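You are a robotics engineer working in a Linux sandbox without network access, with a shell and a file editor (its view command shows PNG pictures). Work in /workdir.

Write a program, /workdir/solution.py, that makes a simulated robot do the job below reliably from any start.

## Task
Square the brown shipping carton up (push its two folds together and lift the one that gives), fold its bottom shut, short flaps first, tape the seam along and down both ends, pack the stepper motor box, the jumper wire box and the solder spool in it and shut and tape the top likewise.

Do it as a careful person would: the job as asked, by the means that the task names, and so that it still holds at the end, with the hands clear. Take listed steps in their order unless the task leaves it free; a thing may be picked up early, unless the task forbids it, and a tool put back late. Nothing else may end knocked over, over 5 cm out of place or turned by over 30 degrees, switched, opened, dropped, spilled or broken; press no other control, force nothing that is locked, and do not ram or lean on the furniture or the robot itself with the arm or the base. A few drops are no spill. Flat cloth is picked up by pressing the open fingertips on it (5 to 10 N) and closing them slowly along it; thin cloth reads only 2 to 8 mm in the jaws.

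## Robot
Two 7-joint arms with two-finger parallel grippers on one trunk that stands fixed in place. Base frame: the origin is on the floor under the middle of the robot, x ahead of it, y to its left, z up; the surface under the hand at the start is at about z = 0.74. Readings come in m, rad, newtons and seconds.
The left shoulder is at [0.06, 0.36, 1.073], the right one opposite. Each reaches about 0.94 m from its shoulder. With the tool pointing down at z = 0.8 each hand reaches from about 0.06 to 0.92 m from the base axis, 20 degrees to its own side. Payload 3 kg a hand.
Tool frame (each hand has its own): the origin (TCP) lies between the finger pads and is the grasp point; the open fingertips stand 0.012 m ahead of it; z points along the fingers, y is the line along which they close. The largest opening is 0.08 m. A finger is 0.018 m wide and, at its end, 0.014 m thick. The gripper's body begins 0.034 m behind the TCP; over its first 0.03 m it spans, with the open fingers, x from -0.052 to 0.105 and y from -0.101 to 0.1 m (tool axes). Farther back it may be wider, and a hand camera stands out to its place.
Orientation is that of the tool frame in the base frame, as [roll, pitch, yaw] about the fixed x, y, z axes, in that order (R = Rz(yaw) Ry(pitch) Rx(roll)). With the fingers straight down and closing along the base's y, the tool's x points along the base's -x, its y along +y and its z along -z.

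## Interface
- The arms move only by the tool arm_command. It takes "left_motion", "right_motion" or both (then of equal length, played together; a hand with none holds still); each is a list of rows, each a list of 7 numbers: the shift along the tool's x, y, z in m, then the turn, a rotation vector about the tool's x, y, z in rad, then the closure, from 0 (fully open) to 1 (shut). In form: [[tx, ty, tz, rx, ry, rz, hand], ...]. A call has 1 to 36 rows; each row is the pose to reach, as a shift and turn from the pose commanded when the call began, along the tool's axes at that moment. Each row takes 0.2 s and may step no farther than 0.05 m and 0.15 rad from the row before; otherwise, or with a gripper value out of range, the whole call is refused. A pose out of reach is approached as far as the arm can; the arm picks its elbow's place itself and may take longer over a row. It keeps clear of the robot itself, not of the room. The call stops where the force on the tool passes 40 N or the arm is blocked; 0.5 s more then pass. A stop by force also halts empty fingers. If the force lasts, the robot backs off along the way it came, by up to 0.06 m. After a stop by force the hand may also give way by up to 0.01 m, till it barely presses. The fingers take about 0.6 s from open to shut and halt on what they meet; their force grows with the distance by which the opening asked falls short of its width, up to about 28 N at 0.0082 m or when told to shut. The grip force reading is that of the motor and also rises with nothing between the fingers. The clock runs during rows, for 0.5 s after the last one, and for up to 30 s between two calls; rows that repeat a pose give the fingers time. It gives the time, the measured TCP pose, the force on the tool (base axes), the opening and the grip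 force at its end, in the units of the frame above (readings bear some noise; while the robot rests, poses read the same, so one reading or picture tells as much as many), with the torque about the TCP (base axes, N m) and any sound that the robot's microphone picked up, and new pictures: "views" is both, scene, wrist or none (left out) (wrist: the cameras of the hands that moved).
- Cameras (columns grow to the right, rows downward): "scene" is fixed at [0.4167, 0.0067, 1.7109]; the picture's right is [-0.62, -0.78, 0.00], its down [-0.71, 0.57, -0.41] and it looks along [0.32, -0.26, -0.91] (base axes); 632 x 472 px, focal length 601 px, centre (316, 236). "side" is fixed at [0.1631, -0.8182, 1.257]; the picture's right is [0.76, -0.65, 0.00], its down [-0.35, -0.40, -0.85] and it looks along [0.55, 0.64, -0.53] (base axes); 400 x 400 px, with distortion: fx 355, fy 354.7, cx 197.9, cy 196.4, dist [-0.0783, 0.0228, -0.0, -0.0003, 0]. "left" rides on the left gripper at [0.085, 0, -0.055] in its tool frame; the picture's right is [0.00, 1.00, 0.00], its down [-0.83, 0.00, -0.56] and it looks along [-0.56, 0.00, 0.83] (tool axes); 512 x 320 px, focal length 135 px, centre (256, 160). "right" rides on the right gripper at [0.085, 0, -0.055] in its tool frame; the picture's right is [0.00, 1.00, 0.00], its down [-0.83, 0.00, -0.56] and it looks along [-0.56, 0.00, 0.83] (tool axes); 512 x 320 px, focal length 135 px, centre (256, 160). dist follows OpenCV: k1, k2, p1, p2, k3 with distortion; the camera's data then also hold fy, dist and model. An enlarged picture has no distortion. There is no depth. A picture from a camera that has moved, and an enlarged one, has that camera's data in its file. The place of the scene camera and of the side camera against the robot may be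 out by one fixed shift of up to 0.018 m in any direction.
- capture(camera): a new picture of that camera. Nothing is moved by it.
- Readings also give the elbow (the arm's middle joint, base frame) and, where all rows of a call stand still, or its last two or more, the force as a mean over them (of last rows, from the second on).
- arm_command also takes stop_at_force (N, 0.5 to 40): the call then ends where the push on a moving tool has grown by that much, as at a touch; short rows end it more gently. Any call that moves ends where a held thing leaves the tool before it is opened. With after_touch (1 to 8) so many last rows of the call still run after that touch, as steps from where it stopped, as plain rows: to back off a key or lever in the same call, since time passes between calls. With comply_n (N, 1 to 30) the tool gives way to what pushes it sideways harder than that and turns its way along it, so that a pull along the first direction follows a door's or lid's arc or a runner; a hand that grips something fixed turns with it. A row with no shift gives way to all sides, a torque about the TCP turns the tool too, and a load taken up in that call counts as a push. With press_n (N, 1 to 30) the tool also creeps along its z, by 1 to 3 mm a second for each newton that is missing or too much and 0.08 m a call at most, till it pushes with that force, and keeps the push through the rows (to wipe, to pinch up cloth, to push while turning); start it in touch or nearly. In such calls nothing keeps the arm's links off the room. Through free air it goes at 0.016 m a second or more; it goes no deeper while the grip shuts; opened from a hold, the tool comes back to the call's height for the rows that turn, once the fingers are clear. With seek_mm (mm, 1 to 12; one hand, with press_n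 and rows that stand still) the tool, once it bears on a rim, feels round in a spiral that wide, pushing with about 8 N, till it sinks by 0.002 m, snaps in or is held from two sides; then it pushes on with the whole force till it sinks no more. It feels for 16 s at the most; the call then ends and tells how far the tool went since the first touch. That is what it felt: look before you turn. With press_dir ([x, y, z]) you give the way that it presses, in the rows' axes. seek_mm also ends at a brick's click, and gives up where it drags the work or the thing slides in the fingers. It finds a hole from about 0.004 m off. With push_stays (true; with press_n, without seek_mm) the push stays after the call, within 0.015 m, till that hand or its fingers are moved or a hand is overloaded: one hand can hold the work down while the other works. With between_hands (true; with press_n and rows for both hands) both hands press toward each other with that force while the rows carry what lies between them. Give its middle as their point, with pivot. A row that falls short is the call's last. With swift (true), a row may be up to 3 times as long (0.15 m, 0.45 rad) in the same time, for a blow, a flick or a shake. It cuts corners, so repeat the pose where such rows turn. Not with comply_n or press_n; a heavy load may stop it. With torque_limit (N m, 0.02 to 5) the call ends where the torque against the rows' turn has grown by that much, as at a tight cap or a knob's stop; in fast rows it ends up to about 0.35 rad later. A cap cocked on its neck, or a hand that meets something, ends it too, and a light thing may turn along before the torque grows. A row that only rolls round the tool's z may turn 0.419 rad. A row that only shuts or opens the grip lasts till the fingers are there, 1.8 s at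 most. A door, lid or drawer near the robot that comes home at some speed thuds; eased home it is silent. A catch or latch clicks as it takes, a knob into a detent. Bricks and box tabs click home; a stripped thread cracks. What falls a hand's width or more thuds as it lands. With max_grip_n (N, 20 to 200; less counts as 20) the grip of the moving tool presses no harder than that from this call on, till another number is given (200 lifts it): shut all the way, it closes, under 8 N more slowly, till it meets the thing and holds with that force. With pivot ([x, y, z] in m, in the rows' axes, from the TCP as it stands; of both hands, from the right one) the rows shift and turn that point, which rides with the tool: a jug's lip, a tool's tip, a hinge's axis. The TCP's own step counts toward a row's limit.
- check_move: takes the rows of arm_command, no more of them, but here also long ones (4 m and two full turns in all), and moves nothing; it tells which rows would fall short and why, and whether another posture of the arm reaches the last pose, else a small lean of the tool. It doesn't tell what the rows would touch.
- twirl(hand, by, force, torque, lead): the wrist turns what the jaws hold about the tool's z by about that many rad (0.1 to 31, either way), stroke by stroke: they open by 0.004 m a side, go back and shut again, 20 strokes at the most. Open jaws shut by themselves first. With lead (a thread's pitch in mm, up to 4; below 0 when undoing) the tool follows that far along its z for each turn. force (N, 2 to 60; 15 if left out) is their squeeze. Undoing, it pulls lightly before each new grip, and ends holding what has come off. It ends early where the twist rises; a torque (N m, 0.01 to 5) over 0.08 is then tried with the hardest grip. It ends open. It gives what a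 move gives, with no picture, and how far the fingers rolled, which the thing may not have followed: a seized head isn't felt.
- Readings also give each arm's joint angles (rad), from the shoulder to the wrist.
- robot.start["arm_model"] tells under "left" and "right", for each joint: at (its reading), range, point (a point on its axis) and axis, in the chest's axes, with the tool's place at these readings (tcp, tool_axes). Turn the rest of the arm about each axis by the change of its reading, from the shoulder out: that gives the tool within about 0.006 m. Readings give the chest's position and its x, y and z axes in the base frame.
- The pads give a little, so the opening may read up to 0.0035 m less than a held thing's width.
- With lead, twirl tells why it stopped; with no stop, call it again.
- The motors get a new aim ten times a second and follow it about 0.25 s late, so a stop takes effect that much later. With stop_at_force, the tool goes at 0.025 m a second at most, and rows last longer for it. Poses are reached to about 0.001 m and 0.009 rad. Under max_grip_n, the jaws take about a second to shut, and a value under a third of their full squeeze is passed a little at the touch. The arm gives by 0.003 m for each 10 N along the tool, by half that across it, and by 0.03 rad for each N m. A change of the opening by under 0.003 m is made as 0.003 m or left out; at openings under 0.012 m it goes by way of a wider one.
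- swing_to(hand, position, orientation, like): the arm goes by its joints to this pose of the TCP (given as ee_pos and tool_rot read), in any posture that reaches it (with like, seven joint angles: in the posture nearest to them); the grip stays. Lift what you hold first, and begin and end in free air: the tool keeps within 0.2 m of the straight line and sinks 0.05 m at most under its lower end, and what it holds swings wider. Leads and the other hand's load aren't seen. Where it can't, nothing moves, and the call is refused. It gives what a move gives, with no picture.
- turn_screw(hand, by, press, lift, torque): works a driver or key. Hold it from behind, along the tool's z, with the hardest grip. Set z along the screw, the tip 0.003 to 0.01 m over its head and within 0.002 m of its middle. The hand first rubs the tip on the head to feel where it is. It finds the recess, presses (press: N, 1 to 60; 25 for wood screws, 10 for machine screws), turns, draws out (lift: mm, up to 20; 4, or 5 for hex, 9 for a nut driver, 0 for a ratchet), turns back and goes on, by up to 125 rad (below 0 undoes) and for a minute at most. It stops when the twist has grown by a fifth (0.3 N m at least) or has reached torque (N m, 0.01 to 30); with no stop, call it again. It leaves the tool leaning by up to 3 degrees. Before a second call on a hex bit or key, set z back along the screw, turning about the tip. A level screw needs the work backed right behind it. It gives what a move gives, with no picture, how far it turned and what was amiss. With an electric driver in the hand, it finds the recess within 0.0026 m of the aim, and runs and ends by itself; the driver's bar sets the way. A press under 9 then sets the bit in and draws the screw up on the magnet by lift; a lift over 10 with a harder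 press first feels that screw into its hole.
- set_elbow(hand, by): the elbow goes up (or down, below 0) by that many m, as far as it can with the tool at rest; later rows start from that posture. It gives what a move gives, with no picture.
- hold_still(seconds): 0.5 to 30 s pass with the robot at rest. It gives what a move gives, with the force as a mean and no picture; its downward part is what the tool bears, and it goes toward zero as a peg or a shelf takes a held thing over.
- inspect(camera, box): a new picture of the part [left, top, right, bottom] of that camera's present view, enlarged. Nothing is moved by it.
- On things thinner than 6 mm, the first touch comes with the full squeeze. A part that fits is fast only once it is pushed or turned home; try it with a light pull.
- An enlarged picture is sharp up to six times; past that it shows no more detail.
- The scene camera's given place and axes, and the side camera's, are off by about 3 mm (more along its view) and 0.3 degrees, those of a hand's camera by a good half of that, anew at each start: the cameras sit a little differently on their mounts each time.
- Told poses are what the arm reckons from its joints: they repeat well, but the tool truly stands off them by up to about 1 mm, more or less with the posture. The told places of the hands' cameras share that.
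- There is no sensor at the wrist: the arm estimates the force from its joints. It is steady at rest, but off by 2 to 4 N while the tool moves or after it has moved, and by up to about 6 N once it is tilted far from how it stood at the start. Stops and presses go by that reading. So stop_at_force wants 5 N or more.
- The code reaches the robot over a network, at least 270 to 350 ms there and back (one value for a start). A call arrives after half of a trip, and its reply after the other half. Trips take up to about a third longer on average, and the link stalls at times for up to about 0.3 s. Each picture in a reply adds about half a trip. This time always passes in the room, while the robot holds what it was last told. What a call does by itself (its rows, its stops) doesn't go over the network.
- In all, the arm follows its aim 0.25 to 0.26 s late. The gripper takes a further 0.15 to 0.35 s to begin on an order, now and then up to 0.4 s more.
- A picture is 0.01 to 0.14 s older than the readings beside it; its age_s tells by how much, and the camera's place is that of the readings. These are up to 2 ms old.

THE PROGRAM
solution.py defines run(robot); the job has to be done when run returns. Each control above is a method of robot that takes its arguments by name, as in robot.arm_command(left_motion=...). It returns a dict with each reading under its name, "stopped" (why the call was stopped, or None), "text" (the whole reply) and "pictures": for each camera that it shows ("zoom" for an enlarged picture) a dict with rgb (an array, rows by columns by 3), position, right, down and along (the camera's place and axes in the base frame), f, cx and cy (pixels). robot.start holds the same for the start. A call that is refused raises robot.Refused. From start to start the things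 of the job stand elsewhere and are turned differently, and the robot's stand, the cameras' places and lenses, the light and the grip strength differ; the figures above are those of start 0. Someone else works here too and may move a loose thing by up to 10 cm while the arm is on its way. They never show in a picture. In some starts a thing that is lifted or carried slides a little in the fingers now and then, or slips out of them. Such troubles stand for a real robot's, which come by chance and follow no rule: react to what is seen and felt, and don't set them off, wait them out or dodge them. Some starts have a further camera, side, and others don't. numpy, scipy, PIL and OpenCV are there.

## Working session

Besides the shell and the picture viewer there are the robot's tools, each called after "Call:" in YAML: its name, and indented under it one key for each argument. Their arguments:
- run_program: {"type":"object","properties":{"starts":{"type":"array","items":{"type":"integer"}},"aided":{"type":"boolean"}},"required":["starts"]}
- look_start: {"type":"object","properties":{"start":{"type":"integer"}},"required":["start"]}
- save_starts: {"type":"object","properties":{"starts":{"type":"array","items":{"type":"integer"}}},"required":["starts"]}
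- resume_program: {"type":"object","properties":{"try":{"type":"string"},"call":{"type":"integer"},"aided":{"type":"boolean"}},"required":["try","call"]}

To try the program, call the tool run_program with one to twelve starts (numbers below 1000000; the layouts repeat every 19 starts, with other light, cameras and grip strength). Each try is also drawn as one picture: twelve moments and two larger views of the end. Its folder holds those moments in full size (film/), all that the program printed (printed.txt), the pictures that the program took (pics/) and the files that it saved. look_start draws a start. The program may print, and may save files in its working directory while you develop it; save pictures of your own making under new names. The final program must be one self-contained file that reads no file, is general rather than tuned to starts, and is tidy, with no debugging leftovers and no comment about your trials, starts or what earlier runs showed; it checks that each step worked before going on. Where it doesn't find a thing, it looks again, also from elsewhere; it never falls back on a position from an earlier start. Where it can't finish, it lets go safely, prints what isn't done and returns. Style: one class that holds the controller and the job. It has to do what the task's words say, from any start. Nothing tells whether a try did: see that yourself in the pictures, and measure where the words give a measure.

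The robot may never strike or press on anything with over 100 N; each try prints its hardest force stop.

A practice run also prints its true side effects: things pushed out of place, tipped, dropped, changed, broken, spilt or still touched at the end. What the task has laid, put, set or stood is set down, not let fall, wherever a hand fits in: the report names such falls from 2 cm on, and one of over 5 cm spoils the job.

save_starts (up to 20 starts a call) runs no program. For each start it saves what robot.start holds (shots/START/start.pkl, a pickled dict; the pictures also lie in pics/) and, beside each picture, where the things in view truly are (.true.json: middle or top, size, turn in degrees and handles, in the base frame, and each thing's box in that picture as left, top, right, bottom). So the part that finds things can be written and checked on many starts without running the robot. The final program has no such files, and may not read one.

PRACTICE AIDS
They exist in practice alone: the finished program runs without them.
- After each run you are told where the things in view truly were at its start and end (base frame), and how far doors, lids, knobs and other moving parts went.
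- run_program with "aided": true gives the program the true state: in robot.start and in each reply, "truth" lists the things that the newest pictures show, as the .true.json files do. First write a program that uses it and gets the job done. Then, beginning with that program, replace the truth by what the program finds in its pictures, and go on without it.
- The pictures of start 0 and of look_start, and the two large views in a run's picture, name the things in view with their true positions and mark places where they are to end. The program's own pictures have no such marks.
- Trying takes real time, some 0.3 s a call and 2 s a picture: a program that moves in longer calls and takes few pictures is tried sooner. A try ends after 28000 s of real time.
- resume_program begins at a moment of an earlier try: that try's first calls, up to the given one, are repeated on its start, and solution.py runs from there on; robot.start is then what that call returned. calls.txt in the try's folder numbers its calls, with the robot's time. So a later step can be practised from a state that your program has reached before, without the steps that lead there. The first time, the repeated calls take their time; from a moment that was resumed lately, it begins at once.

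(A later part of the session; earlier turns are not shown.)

```bash
cd /workdir; cat src/3_vision.py src/5_items.py
```

```text
    # ------------------------------------------------------------------ looking

    def learn_cameras(self):
        """Notes each camera's colour cast and how it sits on its hand."""
        for name in CAMERAS:
            picture = self.call('capture', camera=name)['pictures'][name]
            self.cameras[name] = {key: picture[key] for key in ('position', 'right', 'down', 'along', 'f', 'cx', 'cy')}
            self.cameras[name].update(shift=np.zeros(3), cast=colour_cast(picture), size=picture['rgb'].shape[1::-1],
                                      pose=self.pose(name) if name in SIDES else None)

    def camera(self, name):
        camera = self.cameras[name]
        if name not in SIDES:
            return dict(camera, position=camera['position'] + camera['shift'])
        (then, first), (now, axes) = camera['pose'], self.pose(name)
        turn = axes @ first.T
        return dict(camera, position=now + turn @ (camera['position'] - then),
                    **{key: turn @ camera[key] for key in ('right', 'down', 'along')})

    def robot_parts(self, camera):
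        """The parts of the robot that can hide things from this camera."""
        parts = []
        for hand, side in SIDES.items():
            (tcp, axes), half = self.pose(hand), self.gap(hand) / 2
            tool = [np.r_[block((-0.011, 0.011), (way * (half - 0.001), way * (half + 0.016)), [0.013]),
                          block((-0.014, 0.014), (way * (half - 0.001), way * (half + 0.03)), [-0.036])] for way in (1, -1)]
            tool.append(block((-0.05, 0.026), (-0.104, 0.104), (-0.1, -0.034)))
            if hand != camera:
                tool += [block((0.03, 0.108), (-0.045, 0.045), (-0.08, -0.03)), block((-0.055, 0.055), (-0.055, 0.055), (-0.3, -0.1))]
                joints = tcp - axes[:, 2] * WRIST, self.reading[hand + '_elbow'], SHOULDER * [1, side, 1]
                bulks = [block(*[(-size, size)] * 3) + joint for size, joint in zip((0.07, 0.07, 0.065), joints)]
                bulks.append(block((-0.12, 0.12), (-0.12, 0.12), (-0.05, 0.05)) + joints[0] + unit(joints[1] - joints[0]) * 0.09)
                parts += [np.vstack([bulks[0], bulks[1], bulks[3]]), np.vstack(bulks[1:3])]
            parts += [tcp + part @ axes.T for part in tool]
        eye = self.camera(camera)
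        return [part for part in parts if ((part - eye['position']) @ eye['along']).max() > 0.03]

    def view(self, name, screens=(), around=None):
        """A new picture with its colour maps, blank where the robot or the screens hide things; enlarged round given points."""
        camera = self.camera(name)
        if around is None:
            picture, middle = self.call('capture', camera=name)['pictures'][name], STATION
        else:
            pixels, middle = np.clip(project(camera, around), 0, camera['size']), around.mean(axis=0)
            box = np.r_[pixels.min(axis=0), pixels.max(axis=0)].astype(int)
            if min(box[2:] - box[:2]) < 12:
                return None
            picture = self.call('inspect', camera=name, box=box.tolist())['pictures']['zoom']
        picture = dict(picture, position=picture['position'] + camera['shift'])
        scale = np.clip((middle - camera['position']) @ camera['along'], 0.08, None) / picture['f']
        free = 1 - silhouette(picture, [*self.robot_parts(name), *screens])
        maps = {colour: values * free for colour, values in colour_maps(picture, camera['cast'], scale).items()}
        return dict(picture, scale=scale, free=free, **maps)

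    def measure(self, model, guesses, steps, cameras, screens=()):
        """Fits a model that is near one of the guesses to enlarged pictures. Gives its parameters and their likeness."""
        guesses = np.atleast_2d(guesses)
        points = np.vstack([part for guess in guesses for _, parts in model(*guess) for part in parts])
        around = np.vstack([points + corner for corner in block((-0.04, 0.04), (-0.04, 0.04), [0])])
        views = self.views = [view for view in (self.view(name, screens, around) for name in cameras) if view]
        found = max((fit(views, model, guess, steps) for guess in guesses), key=lambda found: match(views, model(*found)))
        return found, likeness(views, model(*found))

    def search(self, model, rests, steps, camera, screens, within=BENCH):
        """Seeks a model all over a box's floor in one camera's picture. Gives its parameters and their likeness."""
        view = self.view(camera, screens)
        colour, parts = model(*STATION[:2], 0, *rests[0])[0]
        area = cv2.countNonZero(silhouette(view, parts))
        _, _, stats, centres = cv2.connectedComponentsWithStats(np.uint8(view[colour] > 0))
        best = (None, 0)
        for centre, rest in product(centres[1:][(stats[1:, 4] > area / 8) & (stats[1:, 4] < area * 8)], rests):
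            guesses = []
            for yaw in range(0, 360, 20):
                anchor = np.vstack(model(0, 0, yaw, *rest)[0][1]).mean(axis=0)
                guesses.append((*(back_project(view, centre + 0.5, anchor[2]) - anchor)[:2], yaw, *rest))
            guess = max(guesses, key=lambda guess: match([view], model(*guess)))
            if distance(np.r_[guess[:2], TABLE], within) < 0:
                found = fit([view], model, guess, steps)
                best = max(best, (found, likeness([view], model(*found))), key=lambda result: result[1])
        return best

    def locate(self, what, model, near, rests, steps, cameras, screens=()):
        """A model's parameters: x, y, yaw and the rest, for which there may be several guesses.

        They are measured near the given (place, yaw), else sought all over the table and from other places too.
        """
        def measured(*guesses):
            self.found, sure = self.measure(model, guesses, steps, cameras, screens)
            return sure > enough

        self.sought, self.screens, enough = model, screens, SURE.get(what, 0.8)
        if near and measured(*((*near[0][:2], near[1], *rest) for rest in rests)):
            return self.found
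        hands = [name for name in cameras if name in SIDES]
        for places in zip(*(LOOKOUTS[hand] for hand in hands)):
            self.go_home(*hands)
            self.move(**{hand: (np.array(place),) for hand, place in zip(hands, places)})
            results = [self.search(model, rests, steps, camera, screens) for camera in ('scene', *hands)]
            for rough, sure in sorted(results, key=lambda result: -result[1]):
                if sure > enough - 0.1 and measured(rough):
                    return self.found
        raise LookupError(f'the {what} is not to be seen')

    def find(self, name, cameras, near=None, screens=()):
        """The (place, yaw) of a thing that lies on the table."""
        x, y, yaw = self.locate(name, partial(placed, LOOKS[name]), near, [()], first_steps(name), cameras, screens)
        return np.array([x, y, TABLE]), yaw

    def find_items(self, names, cameras, screens=()):
        """Looks for the things to pack. A pose that is known already is kept if the pictures bear it out."""
        for name in names:
            known = self.items.get(name)
            place, yaw = self.find(name, cameras, known, screens)
            if not known or np.linalg.norm(place - known[0]) > 0.007 or abs(yaw - known[1]) > 5:
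                self.items[name] = place, yaw

    def find_gun(self, cameras, screens=()):
        """Measures the tape gun. Gives its place, its yaw and its turn about the handle."""
        x, y, yaw, turn, *_ = self.locate(GUN, resting_gun, self.gun, GUN_RESTS, (0.006, 0.006, 8, 0, 0, 0), cameras, screens)
        self.gun = np.array([x, y, TABLE]), GUN_YAW + wrap(yaw - GUN_YAW)
        return *self.gun, turn

    def find_flat(self, near=None):
        """The flat carton's centre and the way from its raised fold to the other, told by the slots between its flaps."""
        def slot(angle):
            points = block(np.arange(0.02, 0.05, 0.001), np.r_[-0.115:-0.06:0.005, 0.065:0.12:0.005], [0.008])
            depth = 0
            for view in self.views:
                pixels = np.float32(project(view, centre + points @ rot(Z, -angle)) - 0.5).reshape(30, -1, 2)
                in_sight = cv2.remap(view['free'], pixels, None, cv2.INTER_NEAREST).all(axis=0)
                if in_sight.sum() > 4:
                    profile = np.median(cv2.remap(tints(view)[..., 2], pixels, None, cv2.INTER_LINEAR)[:, in_sight], axis=1)
                    depth += min(np.median(profile[:6]), np.median(profile[-6:])) - profile.min()
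            return depth

        centre, yaw = self.find(FLAT, tuple(SIDES), near)
        return centre, 90 + wrap(max((yaw, yaw + 180), key=slot) - 90)

    def align_scene_camera(self, centre, angle):
        """Corrects the scene camera's place by the flat carton, as the hands' cameras have measured it."""
        found, sure = self.measure(partial(placed, LOOKS[FLAT]), (*centre[:2], angle), first_steps(FLAT), ['scene'])
        shift = self.cameras['scene']['shift'] + np.r_[centre[:2] - found[:2], 0]
        if sure > 0.65 and np.linalg.norm(shift) < 0.03:
            self.cameras['scene']['shift'] = shift

    def find_lying(self):
        """Measures the carton on its side. Gives the middle of that side, its angle and that of the short walls."""
        x, y, angle, wall = self.lying = self.locate('carton', lying_carton, (self.lying, self.lying[2]), [self.lying[3:]],
                                                     (0.01, 0.01, 4, 10), CAMERAS)
        if abs(wrap(angle - 90)) > 90:
            angle, wall = angle + 180, 180 - wall
        return np.array([x, y, TABLE]), 90 + wrap(angle - 90), wall

    def find_standing(self, rim, *flaps):
        """Measures the standing carton, whose flaps should be at one of these (short, long) angles.

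        Gives its centre, its yaw, its skew and the two angles.
        """
        x, y, yaw, *angles = self.locate('carton', partial(standing_carton, rim), self.carton, [(0, *angles) for angles in flaps],
                                         (0.008, 0.008, 4, 4, 15, 15), CAMERAS)
        self.carton = np.array([x, y, TABLE]), self.carton[1] + wrap(yaw - self.carton[1], 180)
        return *self.carton, *angles

    def expect(self, name, place, yaw):
        self.sought, self.found, self.screens = partial(placed, HUES.get(name, LOOKS[name])), np.r_[place[:2], yaw], ()

    def confirm(self, cameras=CAMERAS, tolerance=0.01):
        """With hands about to touch the thing that was found last, makes sure that it is still there. Gives how far off it looks."""
        steps = np.r_[0.006, 0.006, np.zeros(len(self.found) - 2)]
        found, sure = self.measure(self.sought, self.found, steps, cameras, self.screens)
        offset, better = np.r_[found[:2] - self.found[:2], 0], sure - likeness(self.views, self.sought(*self.found))
        if sure < 0.5 or np.linalg.norm(offset) > tolerance and better > 0.03:
            raise RuntimeError('the thing has been moved')
        return offset

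    # ------------------------------------------------------------------ the things to pack

    def things_besides(self, name):
        return [(*self.items[other], SIZES[other]) for other in self.items if other != name]

    def best_grasp(self, name, boxes, lean):
        """The left hand's easiest (yaw, lean) on a thing, or None."""
        place, yaw = self.items[name]
        room, yaw = max((ease('left', place + grip_height(name), yaw + turn, lean, boxes)
                         - abs(wrap(yaw + turn + 70)) / 1e5, yaw + turn) for turn in range(0, 360, SYMMETRY[name]))
        return (yaw, lean) if room > 0 else None

    def packing_grasp(self, name, ignored=None):
        """The grasp with which a thing can be packed when its turn has come, or None."""
        later = list(STACK)[list(STACK).index(name) + 1:]
        boxes = [(*self.items[other], SIZES[other]) for other in later if other in self.items and other != ignored]
        return self.best_grasp(name, boxes + OPEN_CARTON, STACK[name][2])

    def room_aside(self, name, places, yaw):
        """How far a thing at these places is from where the carton is turned about and worked on."""
        points = outline(name, places, yaw)
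        lane = np.array([0.5, 0, TABLE]), 0, (0.36 if name == STEPPER else 0.28, 1, 0.1)
        turning = np.linalg.norm(points - STATION, axis=-1) - 0.148
        return np.min([turning] + [distance(points, box) for box in [lane] + self.flat_lane], axis=(0, -1))

    def in_the_way(self):
        """The things that lie where the carton needs room, or where they can't be taken up for packing."""
        return [name for name in STACK
                if self.room_aside(name, *self.items[name]) < 0 or not self.best_grasp(name, OPEN_CARTON, STACK[name][2])]

    def best_spot(self, name, boxes, lean, aside):
        """(merit, place, yaw) of a free spot where a thing can be set down with this lean and is easy to pack from."""
        order = list(STACK)
        leaving = self.in_the_way() if aside else []
        later = [(*self.items[other], SIZES[other]) for other in order[order.index(name) + 1:]
                 if other in self.items and other not in leaving]
        hands = [(self.items[other][0] + grip_height(other), down(*self.packing_grasp(other, name)))
                 for other in order[:order.index(name)] if other in self.items and self.packing_grasp(other, name)]
        best = -np.inf, None, None
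        for yaw in range(-195, 31, 15):
            places = spots_to_pack_from(name, yaw)
            needed = np.minimum(ease('left', places + grip_height(name), yaw, lean, boxes),
                                np.min([distance(outline(name, places, yaw), box) for box in boxes], axis=(0, -1)) - 0.008)
            if aside:
                needed = np.minimum(needed, self.room_aside(name, places, yaw) - 0.006)
            places, needed = places[needed > 0], needed[needed > 0]
            wanted = np.min([ease('left', places + grip_height(name), yaw, STACK[name][2], later + OPEN_CARTON)]
                            + [2 * hand_clearance(point - places, axes, [(0 * Z, yaw, SIZES[name])]) - 0.004
                               for point, axes in hands], axis=0)
            merit = (np.minimum(needed, 0.012) + np.clip(wanted, -0.02, 0.012) + 0.02 * (wanted > 0.004)
                     - np.linalg.norm(places[:, :2] - PARKING[name], axis=1) / 8)
            best = max([best, *((value, place, yaw) for value, place in zip(merit, places))], key=lambda spot: spot[0])
        return best

    def plan_shift(self, name, carton, aside):
        """A move that carries the named thing, or one that hinders its grasp, to a good spot; or None."""
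        apart = {other: np.linalg.norm(self.items[other][0] - self.items[name][0]) for other in self.items}
        for mover in sorted(apart, key=apart.get):
            rest = [(*self.items[other], SIZES[other]) for other in self.items if other not in (name, mover)] + carton
            boxes = self.things_besides(mover) + carton
            grasps = filter(None, (self.best_grasp(mover, boxes, lean) for lean in LEANS))
            if apart[mover] < 0.16 and any(self.best_grasp(name, rest, lean) for lean in LEANS):
                plans = [(*self.best_spot(mover, boxes, grasp[1], aside), grasp) for grasp in grasps]
                _, place, yaw, grasp = max(plans, key=lambda plan: plan[0], default=(None,) * 4)
                if place is not None and (mover == name or np.linalg.norm(place - self.items[mover][0]) > 0.025):
                    return (mover, (place, self.items[mover][1] + yaw - grasp[0]),
                            partial(self.shift_item, mover, grasp, (place, yaw), boxes))
        return None

    def plan_slide(self, name, carton):
        """A move that draws a thing that can't be gripped where it lies to an easier place; or None."""
        (place, yaw), boxes = self.items[name], self.things_besides(name) + carton
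        shifts = np.array([rot(Z, way) @ X * length for way in range(0, 360, 15) for length in (0.03, 0.06, 0.09, 0.12)])
        shifts = shifts[(place + shifts)[:, 1] < max(place[1], 0.21) + 0.001]
        tracks = place + shifts[:, None] * np.linspace(0.2, 1, 5)[:, None]
        room = np.min([distance(outline(name, tracks, yaw), box) for box in boxes], axis=(0, 2, 3))
        gain = np.max([ease('left', place + shifts + grip_height(name), yaw + turn, lean, boxes)
                       for turn, lean in product(range(0, 360, SYMMETRY[name]), (0, 25))], axis=0)
        shift = shifts[np.argmax(np.minimum(room, 0.005) * 20 + gain - np.linalg.norm(shifts, axis=1) / 50)]
        point = place + unit(shift) * 0.012 + Z * SIZES[name][2]
        merit, *pose = max(
            (ease(hand, point + Z * TIP + np.outer([0, 1], shift), turn, lean, boxes, 0.1).min() - lean / 1e4
             - 0.01 * (hand == 'right'), hand, turn, lean) for hand, turn, lean in product(SIDES, range(0, 360, 15), (0, 20, 35, 45)))
        return (name, (place + shift, yaw), partial(self.slide_item, name, point, shift, *pose)) if merit > -0.018 else None

    def make_way(self, waiting, carton, aside):
        """Plans moves, each (thing, its new pose, action), until no thing is waiting any more, and makes the first."""
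        items, plans = self.items, []
        for order in permutations(waiting()):
            self.items, moves = dict(items), []
            while (names := [name for name in (*order, *STACK) if name in waiting()]) and len(moves) < 7:
                move = self.plan_shift(names[0], carton, aside) or self.plan_slide(names[0], carton)
                if not move:
                    break
                moves.append(move)
                self.items[move[0]] = move[1]
            plans += [(bool(names), len(moves), moves[0])] if moves else []
            if not names and len(moves) <= len(order):
                break
        self.items = items
        if not plans:
            raise RuntimeError('a thing to pack is out of reach')
        name, pose, action = min(plans, key=lambda plan: plan[:2])[2]
        action()
        self.items[name] = pose

    def slide_item(self, name, point, shift, hand, yaw, lean):
        """Presses a hand's fingertips on a point of a thing and draws it over the table."""
        press = touching(point, Z, down(yaw, lean), 0.85) - Z * 0.003
        self.reach_in(hand, self.turning(hand, press + Z * 0.2, yaw, lean) + [(press + Z * 0.07, None, 0.85)])
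        self.expect(name, *self.items[name])
        self.confirm([hand])
        self.move_hand(hand, [(press + Z * 0.012, None, None, 0.07), (press, None, None, 0.015),
                              (press + shift, None, None, 0.05), (press + shift + Z * 0.2,)])

    def take_item(self, name, yaw, lean):
        """Looks at a thing from close by, grips it and lifts it a little."""
        place, first = self.items[name]
        model = partial(placed, HUES[name], height=place[2] - TABLE)
        self.reach_in('left', self.turning('left', np.r_[place[:2], CARRY_HEIGHT], yaw, lean)
                      + [(place + grip_height(name) + Z * 0.065, None, 0)])
        (x, y, seen), sure = self.measure(model, (*place[:2], first), first_steps(name), ['left'])
        turn = wrap(seen - first, SYMMETRY[name])
        if sure > 0.6:
            self.items[name] = np.array([x, y, place[2]]), seen
        if sure <= 0.6 or np.hypot(x - place[0], y - place[1]) > 0.012 or abs(turn) > 10:
            raise RuntimeError(f'the {name} has been moved')
        tcp = self.items[name][0] + grip_height(name)
        self.move(left=[(tcp + Z * 0.065, down(yaw + turn, lean)), (tcp + Z * 0.03,), (tcp, None, None, 0.06)])
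        self.taken = tcp, yaw + turn, lean
        self.seize('left', 20)
        self.carry('left', [(tcp + Z * 0.02, None, None, 0.05)])

    def set_down(self, tcp):
        """Lowers the thing in the left hand until it stands. The fingers open only a little, so as not to jam against flaps."""
        self.move(left=(tcp - Z * 0.006,), speed=0.02, stop_at_force=6, may_stop=True)
        self.release('left', 1 - (self.gap('left') + 0.008) / OPENING)
        self.move(left=[self.shifted('left', Z * 0.03) + (None, None, 0.06), (np.r_[tcp[:2], CARRY_HEIGHT], None, 0)])

    def put_item_back(self):
        tcp, yaw, lean = self.taken
        above = np.r_[self.aim['left'][0][:2], CARRY_HEIGHT]
        self.carry('left', [(above,)] + self.turning('left', np.r_[tcp[:2], CARRY_HEIGHT], yaw, lean, lean, above)
                   + [(tcp + Z * 0.02, None, None, 0.1)])
        self.set_down(tcp)

    def shift_item(self, name, grasp, spot, boxes):
        """Carries a thing to a spot, no higher than it has to."""
        self.take_item(name, *grasp)
        start, end = self.items[name][0], spot[0]
        track = np.linspace(start, end, 30)
        in_line = [box[2][2] for box in boxes if distance(track, box).min() < 0.13]
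        lift = grip_height(name) + Z * (max(in_line, default=0) + 0.018)
        self.carry('left', [(start + lift,)] + self.turning('left', end + lift, spot[1], grasp[1], grasp[1], start + lift)
                   + [(end + grip_height(name) + Z * 0.015, None, None, 0.1)])
        self.set_down(end + grip_height(name))

    def slot(self, name):
        """Where a thing belongs in the carton."""
        return self.carton[0] + rot(Z, self.carton[1]) @ Y * STACK[name][0] + Z * STACK[name][1]

    def lower_into(self, name):
        """Carries the thing in the left hand into the carton."""
        tcp, lean = self.slot(name) + grip_height(name), STACK[name][2]
        above = np.r_[self.aim['left'][0][:2], CARRY_HEIGHT]
        self.carry('left', [(above,)] + self.turning('left', np.r_[tcp[:2], CARRY_HEIGHT], self.carton[1] - 90, lean, self.taken[2], above))
        self.carry('left', [(tcp + Z * 0.075, None, None, 0.15), (tcp + Z * 0.045, None, None, 0.04)])
        self.set_down(tcp)

    def find_inside(self, name):
        """Looks down into the carton. Gives the thing's (place, yaw) if it lies in there."""
        (centre, yaw), slot = self.carton, self.slot(name)
        model, steps = partial(placed, LOOKS[name]), (*first_steps(name), 0)
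        self.move(left=self.turning('left', np.r_[slot[:2], CARRY_HEIGHT], yaw - 90, STACK[name][2]))
        found, sure = self.measure(model, [(*slot[:2], yaw + turn, slot[2] - TABLE) for turn in range(0, 360, 90)], steps, ['left'])
        if sure < 0.65:
            floors = [(0.0035 + 0.03 * layer,) for layer in range(list(STACK).index(name) + 1)]
            found, sure = self.search(model, floors, steps, 'left', (), (centre, yaw, (LENGTH, WIDTH, HEIGHT)))
        if sure > (0.6 if name == STEPPER else 0.25):           # the stepper box has its colours in common with the others
            return np.r_[found[:2], TABLE + found[3]], found[2]
        return None
```

```bash
cd /workdir; cat src/4_steps.py
```

```text
    # ------------------------------------------------------------------ the flat carton

    def drag_flat(self, centre, goal):
        """Slides the flat carton to the goal under the right hand's open fingertips."""
        press, end = centre + Z * 0.019, goal + Z * 0.019
        self.move(right=(press + Z * 0.15, down(0), 0))
        self.confirm()
        self.move(right=[(press + Z * 0.04,), (press + Z * 0.012, None, None, 0.07), (press, None, None, 0.015)])
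        self.move(right=[(end,), (end + Z * 0.12,)], speed=0.12)

    def turn_flat(self, centre, angle):
        """Slides and turns the flat carton along its path under both hands' fingertips."""
        path = flat_path(centre, angle)
        middle = (path[0][1] + path[-1][1]) / 2

        def hands(place, turn, height):
            return [(place + rot(Z, turn - middle) @ Y * side * 0.1 + Z * height, down(turn - middle - side * 90), 0.7)
                    for side in SIDES.values()]

        self.move_both([hands(*path[0], 0.15), hands(*path[0], 0.09)])
        self.confirm()
        self.move_both(paced(0.1, hands(*path[0], 0.031)) + paced(0.015, hands(*path[0], 0.0195)))
        self.move_both([hands(*pose, 0.0195) for pose in path[1:]], speed=0.1)
        self.move_both([hands(*path[-1], 0.15)])

    def square_up(self, centre, angle, risen=0):
        """Pushes the two folds together, lifts the right one and bends the creases past square.

        centre is that of the carton when flat, risen the angle by which its short walls stand already.
        """
        u = rot(Z, angle) @ X
        across = np.cross(Z, u)
        fixed = centre + u * FLAT_LENGTH / 2
        crease = fixed - u * 0.22
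        upright = frame(-Z, u), frame(-Z, -u)

        def beside(clear, height):
            return [(centre + side * u * (FLAT_LENGTH / 2 + clear) + Z * height, axes, 0.3)
                    for side, axes in zip(SIDES.values(), upright)]

        def hands(wall, push=0.0):
            give = u * push / 2400
            tilt = rot(across, np.interp(wall, [20, 45], [0, 22]))
            room = max(0, 0.019 - 0.068 * cos(wall) / sin(wall)) + max(0, wall - 112) * 0.0012
            stop = fixed + u * (0.018 + room) - give + Z * 0.003 + tilt @ (Z * TIP - u * FINGER_WIDTH / 2)
            lean = rot(across, np.interp(wall, [55, 105], [0, 35]))
            fold = crease - u * (0.15 * cos(wall) + CARD * sin(wall)) + give + Z * (CARD + WIDTH * sin(wall))
            depth = np.interp(wall, [30, 80], [0.005, 0.017])
            return (stop, tilt @ upright[0]), (fold + lean @ (Z * (TIP - depth) - u * FINGER_WIDTH / 2), lean @ upright[1])

        if risen:
            for clear, height in ((0.04, 0.15), (0.03, 0)):
                self.move_both([[(tcp + side * u * clear + Z * height, axes, 0.3)
                                 for side, (tcp, axes) in zip(SIDES.values(), hands(risen))]])
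        else:
            self.move_both([beside(0.025, 0.15), beside(0.025, 0.08)])
            self.confirm()
            self.move_both([beside(0.025, 0.04)] + paced(0.05, beside(0.025, 0.015), beside(0.007, 0.015)))
            self.move_both([hands(2, 28)], speed=0.02)
            self.move_both([hands(wall, 28) for wall in range(3, 12)], speed=0.04)
        self.move_both([hands(wall, max(2, 28 * (12 / wall) ** 1.6)) for wall in range(min(max(12, risen), 60), 61, 2)], speed=0.05)
        self.move_both([hands(wall) for wall in (*range(63, 114, 3), *range(114, 135, 2))], speed=0.08)
        self.call('hold_still', seconds=2)
        self.move(right=[(hands(wall)[1][0] + Z * 0.0006 * (134 - wall),) for wall in range(134, 85, -4)], speed=0.1)
        self.move(left=self.shifted('left', u * 0.04 + Z * 0.2) + (upright[0],),
                  right=self.shifted('right', Z * 0.04 - u * 0.09) + (upright[1],))

    # ------------------------------------------------------------------ turning the carton

    def roll_over(self, centre, yaw, half, hold, goal, last_yaw, swing, lean):
        """Takes the carton between both hands and rolls it a quarter turn away from the robot.

        half is half its size between the hands, hold the point pressed as seen from its centre,
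        goal where that centre is set down and swing the height that it needs on the way.
        """
        def hands(middle, turn, roll, clear):
            axes = rot(Z, turn) @ rot(Y, roll)
            poses = []
            for side in SIDES.values():
                tool = frame(-side * Y * cos(lean) + X * sin(lean), -X)
                tcp = touching(hold + side * Y * (half + clear), side * Y, tool, 0.55)
                poses.append((middle + axes @ tcp, axes @ tool, 0.55))
            return poses

        high = [np.r_[point[:2], TABLE + swing] for point in (centre, goal)]
        self.move_both([hands(centre + Z * 0.1, yaw, 0, 0.07)])
        self.confirm()
        self.move_both([hands(centre, yaw, 0, 0.025)])
        free = self.force('left') - self.force('right')
        self.move_both([hands(centre, yaw, 0, -0.004)], speed=0.04)
        if (self.force('left') - self.force('right') - free) @ rot(Z, yaw) @ Y < 6:
            raise RuntimeError('the carton is not between the hands')
        self.move_both([hands(high[0], yaw, 0, -0.004)], speed=0.1)
        self.move_both([hands(high[0] + (high[1] - high[0]) * part, yaw + (last_yaw - yaw) * part, 90 * part, -0.004)
                        for part in np.linspace(0, 1, 14)[1:]] + [hands(goal + Z * 0.012, last_yaw, 90, -0.004)], speed=0.15)
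        self.move_both([hands(goal, last_yaw, 90, -0.004), hands(goal, last_yaw, 90, 0.006)], speed=0.03)
        self.move_both([hands(goal, last_yaw, 90, 0.04), hands(goal + Z * 0.1, last_yaw, 90, 0.07)])

    def swivel(self, centre, yaw, rim):
        """Lifts the carton by its short flaps, which holds it square, and turns it round to the station."""
        def hands(part, height, closure):
            turn, middle = yaw + (STATION_YAW - yaw) * part, centre + (STATION - centre) * part
            return [(middle + rot(Z, turn) @ (side * (X * LENGTH / 2 + Y * 0.012)) + Z * (rim - TABLE + height),
                     down(turn - side * 90, -5), closure) for side in SIDES.values()]

        self.move(**{hand: self.turning(hand, pose[0], yaw - SIDES[hand] * 90, -5) for hand, pose in zip(SIDES, hands(0, 0.14, 0))})
        self.confirm()
        self.move_both([hands(0, 0.1, 0.4), hands(0, 0.056, 0.4)], speed=0.12)
        self.move_both([hands(0, 0.056, 1)] * 2, max_grip_n=20)
        self.move_both([hands(part, 0.066, 1) for part in np.linspace(0, 1, 12)], speed=0.1)
        self.move_both([hands(1, 0.056, 1)], speed=0.03)
        self.move_both([hands(1, 0.056, 0.6)] * 4 + [hands(1, 0.14, 0.6)])

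    # ------------------------------------------------------------------ flaps

    def fold_short_flaps(self, centre, yaw, rim):
        """Pushes both short flaps in, and so far down that they stay level.

        The open hands straddle the end walls, askew so as to fit between the long flaps. Their inner fingers do the work.
        """
        def hands(inward, height, lean=5):
            poses = []
            for side in SIDES.values():
                tool = rot(Z, yaw) @ rot(Y, side * lean) @ rot(X, -side * 10) @ down(-32 - side * 90)
                pad = np.array([side * (LENGTH / 2 - inward), 0, rim - TABLE - CARD + height])
                poses.append((centre + rot(Z, yaw) @ pad - tool @ (Z * TIP - Y * OPENING / 2), tool, 0))
            return poses

        self.move(**{hand: self.turning(hand, pose[0], yaw - 32 - SIDES[hand] * 90, -10) + [pose]
                     for hand, pose in zip(SIDES, hands(-0.04, 0.11, -10))})
        self.confirm()
        self.move_both([hands(-0.04, 0.05, -6)], speed=0.12)
        self.move_both([hands(-0.02, 0.05, -3), hands(0.005, 0.045, 0), hands(0.03, 0.033), hands(0.035, 0)], speed=0.06)
        self.move_both([hands(0.033, -0.02), hands(0.025, -0.031), hands(0.017, -0.035)], speed=0.03)
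        self.call('hold_still', seconds=5)
        self.move_both([hands(0.033, -0.02), hands(0.03, 0.02), hands(0.015, 0.12)], speed=0.15)

    def on_long_flaps(self, centre, yaw, rim, angle, reach, tool, face, push=0.0, closure=0.0):
        """Both hands on the outer (face 1) or inner (face -1) faces of the long flaps."""
        axes = rot(Z, yaw)
        poses = []
        for side in SIDES.values():
            along = Z * cos(angle) - side * Y * sin(angle)
            normal = face * (side * Y * cos(angle) + Z * sin(angle))
            point = side * Y * WIDTH / 2 + Z * (rim - TABLE) + along * reach + normal * (CARD / 2 - push / STIFFNESS)
            poses.append((centre + axes @ touching(point, normal, tool(side), closure), axes @ tool(side), closure))
        return poses

    def spread_long_flaps(self, centre, yaw, rim):
        """Bends both long flaps outwards, so that a hand fits into the carton."""
        def hands(angle, reach=0.06, push=0.0):
            return self.on_long_flaps(centre, yaw, rim, angle, reach, lambda side: down(-side * 90, -20), -1, push)

        self.move_both([hands(9, 0.14)])
        self.confirm()
        self.move_both([hands(17, 0.058)])
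        self.move_both([hands(angle, 0.056, 5) for angle in range(0, -111, -10)], speed=0.08)
        self.move_both([hands(-70), hands(-35), hands(-25, 0.14)], speed=0.15)

    def fold_long_flaps(self, centre, yaw, rim, first):
        """Pushes both long flaps from the angle first until they lie shut."""
        def hands(angle, push=0.0):
            pitch = np.interp(angle, [60, 90], [60, 55])
            reach = np.interp(angle, [0, 30, 60, 90], [0.06, 0.055, 0.045, 0.04])
            return self.on_long_flaps(centre, yaw, rim, angle, reach, lambda side: down(side * 90, pitch), 1, push)

        self.move_both([[(p + Z * 0.1, axes, closure) for p, axes, closure in hands(first, -130)]])
        self.confirm()
        self.move_both([hands(first, -70)])
        self.move_both([hands(angle, 3) for angle in np.linspace(first, 30, 10)], speed=0.07)
        self.move_both([hands(angle, 8) for angle in range(40, 91, 10)], speed=0.06)
        self.move_both([hands(90, -130), [(p + Z * 0.1,) for p, _, _ in hands(10, -130)]], speed=0.15)

    def hold_flaps_shut(self, centre, yaw, rim):
        """The left hand presses both long flaps shut at the carton's near end."""
        axes = down(yaw, -8)
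        tcp = touching(centre + rot(Z, yaw) @ X * -0.09 + Z * (rim - TABLE + CARD / 2), Z, axes, 0)
        self.move(left=(tcp + Z * 0.11, axes, 0))
        self.confirm()
        self.move(left=(tcp + Z * 0.055,))
        self.move(left=[(tcp + Z * height, None, closure) for height, closure in (
            (0.042, 0.15), (0.032, 0.3), (0.02, 0.4), (-0.005, 0.45))], speed=0.035)

    # ------------------------------------------------------------------ tape

    def slide_gun(self, place, goals, yaw, lean):
        """Presses the right hand's fingertips on the side of the gun's roll and draws it along the goals."""
        press = touching(Z * 0.052, Z, down(yaw, lean), 0.55)
        self.move(right=self.turning('right', place + press + Z * 0.2, yaw, lean) + [(place + press + Z * 0.08, None, 0.55)])
        place = place + self.confirm(['right'], 0.02)
        self.move(right=[(place + press + Z * 0.015, None, None, 0.08), (place + press, None, None, 0.015)])
        self.move(right=[(goal + press,) for goal in goals], speed=0.08)
        self.move(right=self.shifted('right', Z * 0.15))
        self.gun = goals[-1], self.gun[1]

    def steer_gun(self, place, yaw):
        """Grips the handle of the gun that lies on its plate, and turns it on the table."""
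        backwards = 0 if -80 < yaw < 180 else 180
        turns = np.linspace(hand_yaw('right', yaw + backwards), GUN_YAW + backwards, 13)
        self.move(right=self.turning('right', gun_grip(place, yaw) + Z * 0.13, turns[0]))
        place = place + self.confirm(['right'], 0.02)
        self.move(right=[(gun_grip(place, yaw) + Z * 0.04, None, 0.2), (gun_grip(place, yaw), None, None, 0.06)])
        self.move(right=[(None, None, 1)] * 2, max_grip_n=20)
        self.move(right=[(gun_grip(place, turn - backwards), down(turn)) for turn in turns], turn=0.5)
        self.release('right', 0.2)
        self.move(right=self.shifted('right', Z * 0.12))
        self.gun = place, GUN_YAW

    def topple_gun(self, place, yaw, turn):
        """Pinches the roll of the gun that stands on edge, draws it into the open and lays it over onto its plate."""
        def hand(angle, height=0.108):
            tilt = rot(np.cross(Z, plate), angle)
            return CLEARING - plate * 0.051 + tilt @ (Z * height - plate * 0.029), tilt @ down(GUN_YAW)

        first = 30 + wrap(yaw - 30, 180)
        plate = rot(Z, yaw - first + GUN_YAW + turn) @ X
        self.move(right=self.turning('right', place + Z * 0.26, first))
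        place = place + self.confirm(['right'], 0.02)
        self.move(right=[(place + Z * 0.16,), (place + Z * 0.108, None, None, 0.06)])
        self.move(right=[(None, None, 1)] * 2, max_grip_n=20)
        self.move(right=[hand(angle) for angle in range(0, 46, 9)], speed=0.07, turn=0.5)
        self.release('right', 0)
        self.move(right=[hand(45, 0.17) + (None, 0.06), hand(0, 0.23)])
        self.gun = CLEARING, yaw - first + GUN_YAW

    def flip_gun(self, place, yaw):
        """Hangs the gun that lies plate up from its tail, and lays it down the other way, trailing its nose."""
        def hand(along, height, lean=0.0):
            return CLEARING + rot(Z, GUN_YAW) @ X * way * along + Z * height, down(GUN_YAW, -way * lean)

        tail = place + rot(Z, yaw) @ np.array([-0.167, 0.029, 0.029])
        first = 30 + wrap(yaw - 30, 180)
        way = -round(cos(yaw - first))
        self.move(right=self.turning('right', tail + Z * 0.2, first))
        tail = tail + self.confirm(['right'], 0.02)
        self.move(right=[(tail + Z * 0.04, None, 0.2), (tail, None, None, 0.06)])
        self.move(right=[(None, None, 1)] * 2, max_grip_n=20)
        self.move(right=[((tail + place) / 2 + Z * 0.2,), (place + Z * 0.32,), hand(0.05, 0.32)], speed=0.1, turn=0.5)
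        self.move(right=[(None, None, 1)] * 2, max_grip_n=200)
        self.move(right=[hand(0.05, 0.32, 28), hand(0.05, 0.283, 28), hand(-0.05, 0.245, 20), hand(-0.14, 0.15),
                         hand(-0.173, 0.045), hand(-0.175, 0.029) + (None, 0.03)], speed=0.08, turn=0.4)
        self.release('right', 0.2)
        self.move(right=self.shifted('right', Z * 0.15))
        self.gun = CLEARING, GUN_YAW + 90 - 90 * way

    def take_gun(self):
        """Looks at the gun from close by, grips its handle and lifts it."""
        above = gun_grip(*self.gun) + Z * 0.13
        self.move(right=(above, down(self.gun[1]), 0))
        place, yaw, turn = self.find_gun(['right'])
        grip = gun_grip(place, yaw)
        if turn or np.linalg.norm(grip + Z * 0.13 - self.aim['right'][0]) > 0.02:
            raise RuntimeError('the tape gun has been moved')
        self.gun_home = self.gun_home or self.gun
        self.move(right=[(grip + Z * 0.03, down(yaw, GUN_LEAN), 0.2), (grip + Z * 0.008, None, None, 0.06), (grip, None, None, 0.02)])
        self.seize('right', 200)
        self.carry('right', [(grip + Z * 0.02, None, None, 0.05), (grip + Z * 0.07, None, None, 0.12)])

    def gun_off_carton(self):
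        """Waypoints that take the hanging gun off the carton, wherever its roller is."""
        (centre, yaw), (tcp, axes) = self.carton, self.aim['right']
        roller = tcp + axes @ down(0, GUN_LEAN).T @ (GUN_ROLLER - GUN_GRIP)
        along, aside, height = (roller - centre) @ rot(Z, yaw)
        out, clear = rot(Z, yaw) @ X * np.sign(along) * 0.02, RIM_BOTTOM_UP - TABLE + 0.04
        return [(tcp + out, None, None, 0.06), (tcp + out + Z * max(0, clear - height),),
                gun_pose(centre, yaw, np.clip(along, -0.05, 0.05), clear, 0, aside=-0.23)] * bool(aside > -0.18)

    def put_gun_back(self):
        grip, axes = gun_grip(*self.gun_home), down(self.gun_home[1], GUN_LEAN)
        hanging = self.gun_off_carton() + [(GUN_WAY,), (GUN_WAY, axes)] if self.aim['right'][1][2, 2] > -0.9 else []
        self.carry('right', hanging + [(grip + Z * 0.07, axes), (grip + Z * 0.015, None, None, 0.06), (grip, None, None, 0.025)])
        self.release('right', 0.2)
        self.move(right=self.shifted('right', Z * 0.12))
        self.gun = self.gun_home

    def steady_carton(self, top, yaw):
        """The left hand makes way for the gun and presses on the carton's edge instead."""
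        axes = rot(Z, yaw)
        tool = axes @ down(-90, -35)
        edge = touching(top + axes @ np.array([0.02, WIDTH / 2 - 0.015, 0]), Z, tool, 0)
        self.move(left=[self.shifted('left', Z * 0.04 - axes @ X * 0.02), (top + axes @ np.array([-0.1, 0.14, 0.08]),),
                        (edge + axes @ Y * 0.06 + Z * 0.05, tool, 0), (edge + Z * 0.012,)])
        self.move(left=(edge - Z * 0.006,), speed=0.03)

    def run_tape(self, centre, yaw, rim):
        """Rolls tape up the far wall, along the seam and down the near wall, and cuts it there.

        The seam counts as taped if the tape was heard to run all the way in one piece.
        """
        top = centre + Z * (rim - TABLE + CARD / 2)
        end, radius, gun = (LENGTH + CARD) / 2, ROLLER_RADIUS, partial(gun_pose, top, yaw)
        wall = end + radius

        def roll(*poses, speed=0.03):
            self.heard = ''
            self.move(right=[gun(*pose) for pose in poses], speed=speed, turn=0.25)
            return self.heard

        self.carry('right', [(GUN_WAY,), (GUN_WAY, gun(0, 0, 0)[1])])
        self.carry('right', [gun(0.05, 0.03, 0, aside=-0.2), gun(wall + 0.023, 0.03, 0) + (None, 0.12), gun(wall + 0.018, -TAIL, 0)])
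        weight = self.force('right')[2]
        for wind in (5, 7, 9):
            if 'rip' in roll((wall, -TAIL, 0), (wall, -TAIL, 0, -wind), (wall, -0.022, 3, -wind - 3)):
                break
            roll((wall + 0.012, -0.022, 3), (wall + 0.012, -TAIL, 0), speed=0.06)
        else:
            raise RuntimeError('the tape does not take hold')
        seam = roll((wall, -0.015, 5, -wind - 4), (wall, -0.004, 8, -4), (end + 0.002, 0.004, 14), (end, radius, 18),
                    (end - 0.022, radius, 20), (end - 0.022, radius - 0.002, 20))
        gun = partial(gun, shorter=np.clip((7 + weight - self.force('right')[2]) / STIFFNESS, -0.004, 0.003))
        seam += roll((end - 0.022, radius - 0.002, 20), speed=0.02)
        self.steady_carton(top, yaw)
        seam += roll((0.03, 0.008, 28), (0.04 - end, 0.007, 42), (-end, 0.007, 58), speed=0.07)
        seam += roll((-end - 0.008, 0.006, 60), (-wall - 0.004, 0.001, 66), (-wall - 0.004, -0.004, 72))
        for wind in (3, 6, 9):
            seam += roll((-wall, -0.009, 73, wind), (-wall, -0.02, 73, wind + 1))
            if 'rip' in roll((-wall, -TAIL, 73, wind + 3)):
                self.taped = rim if seam.count('rip') > 3 and 'snap' not in seam else None
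                break
            roll((-wall - 0.006, -TAIL, 73), (-wall - 0.006, -0.009, 73), speed=0.06)
        roll((-wall, -TAIL, 60, 2), (-wall, 0.002 - TAIL, 48, 2))
        for out, tilt in ((0.006, 38), (0.004, 30), (0.002, 22)):
            if 'snap' in roll((-end - out, 0.007 - TAIL, tilt)):
                break
```

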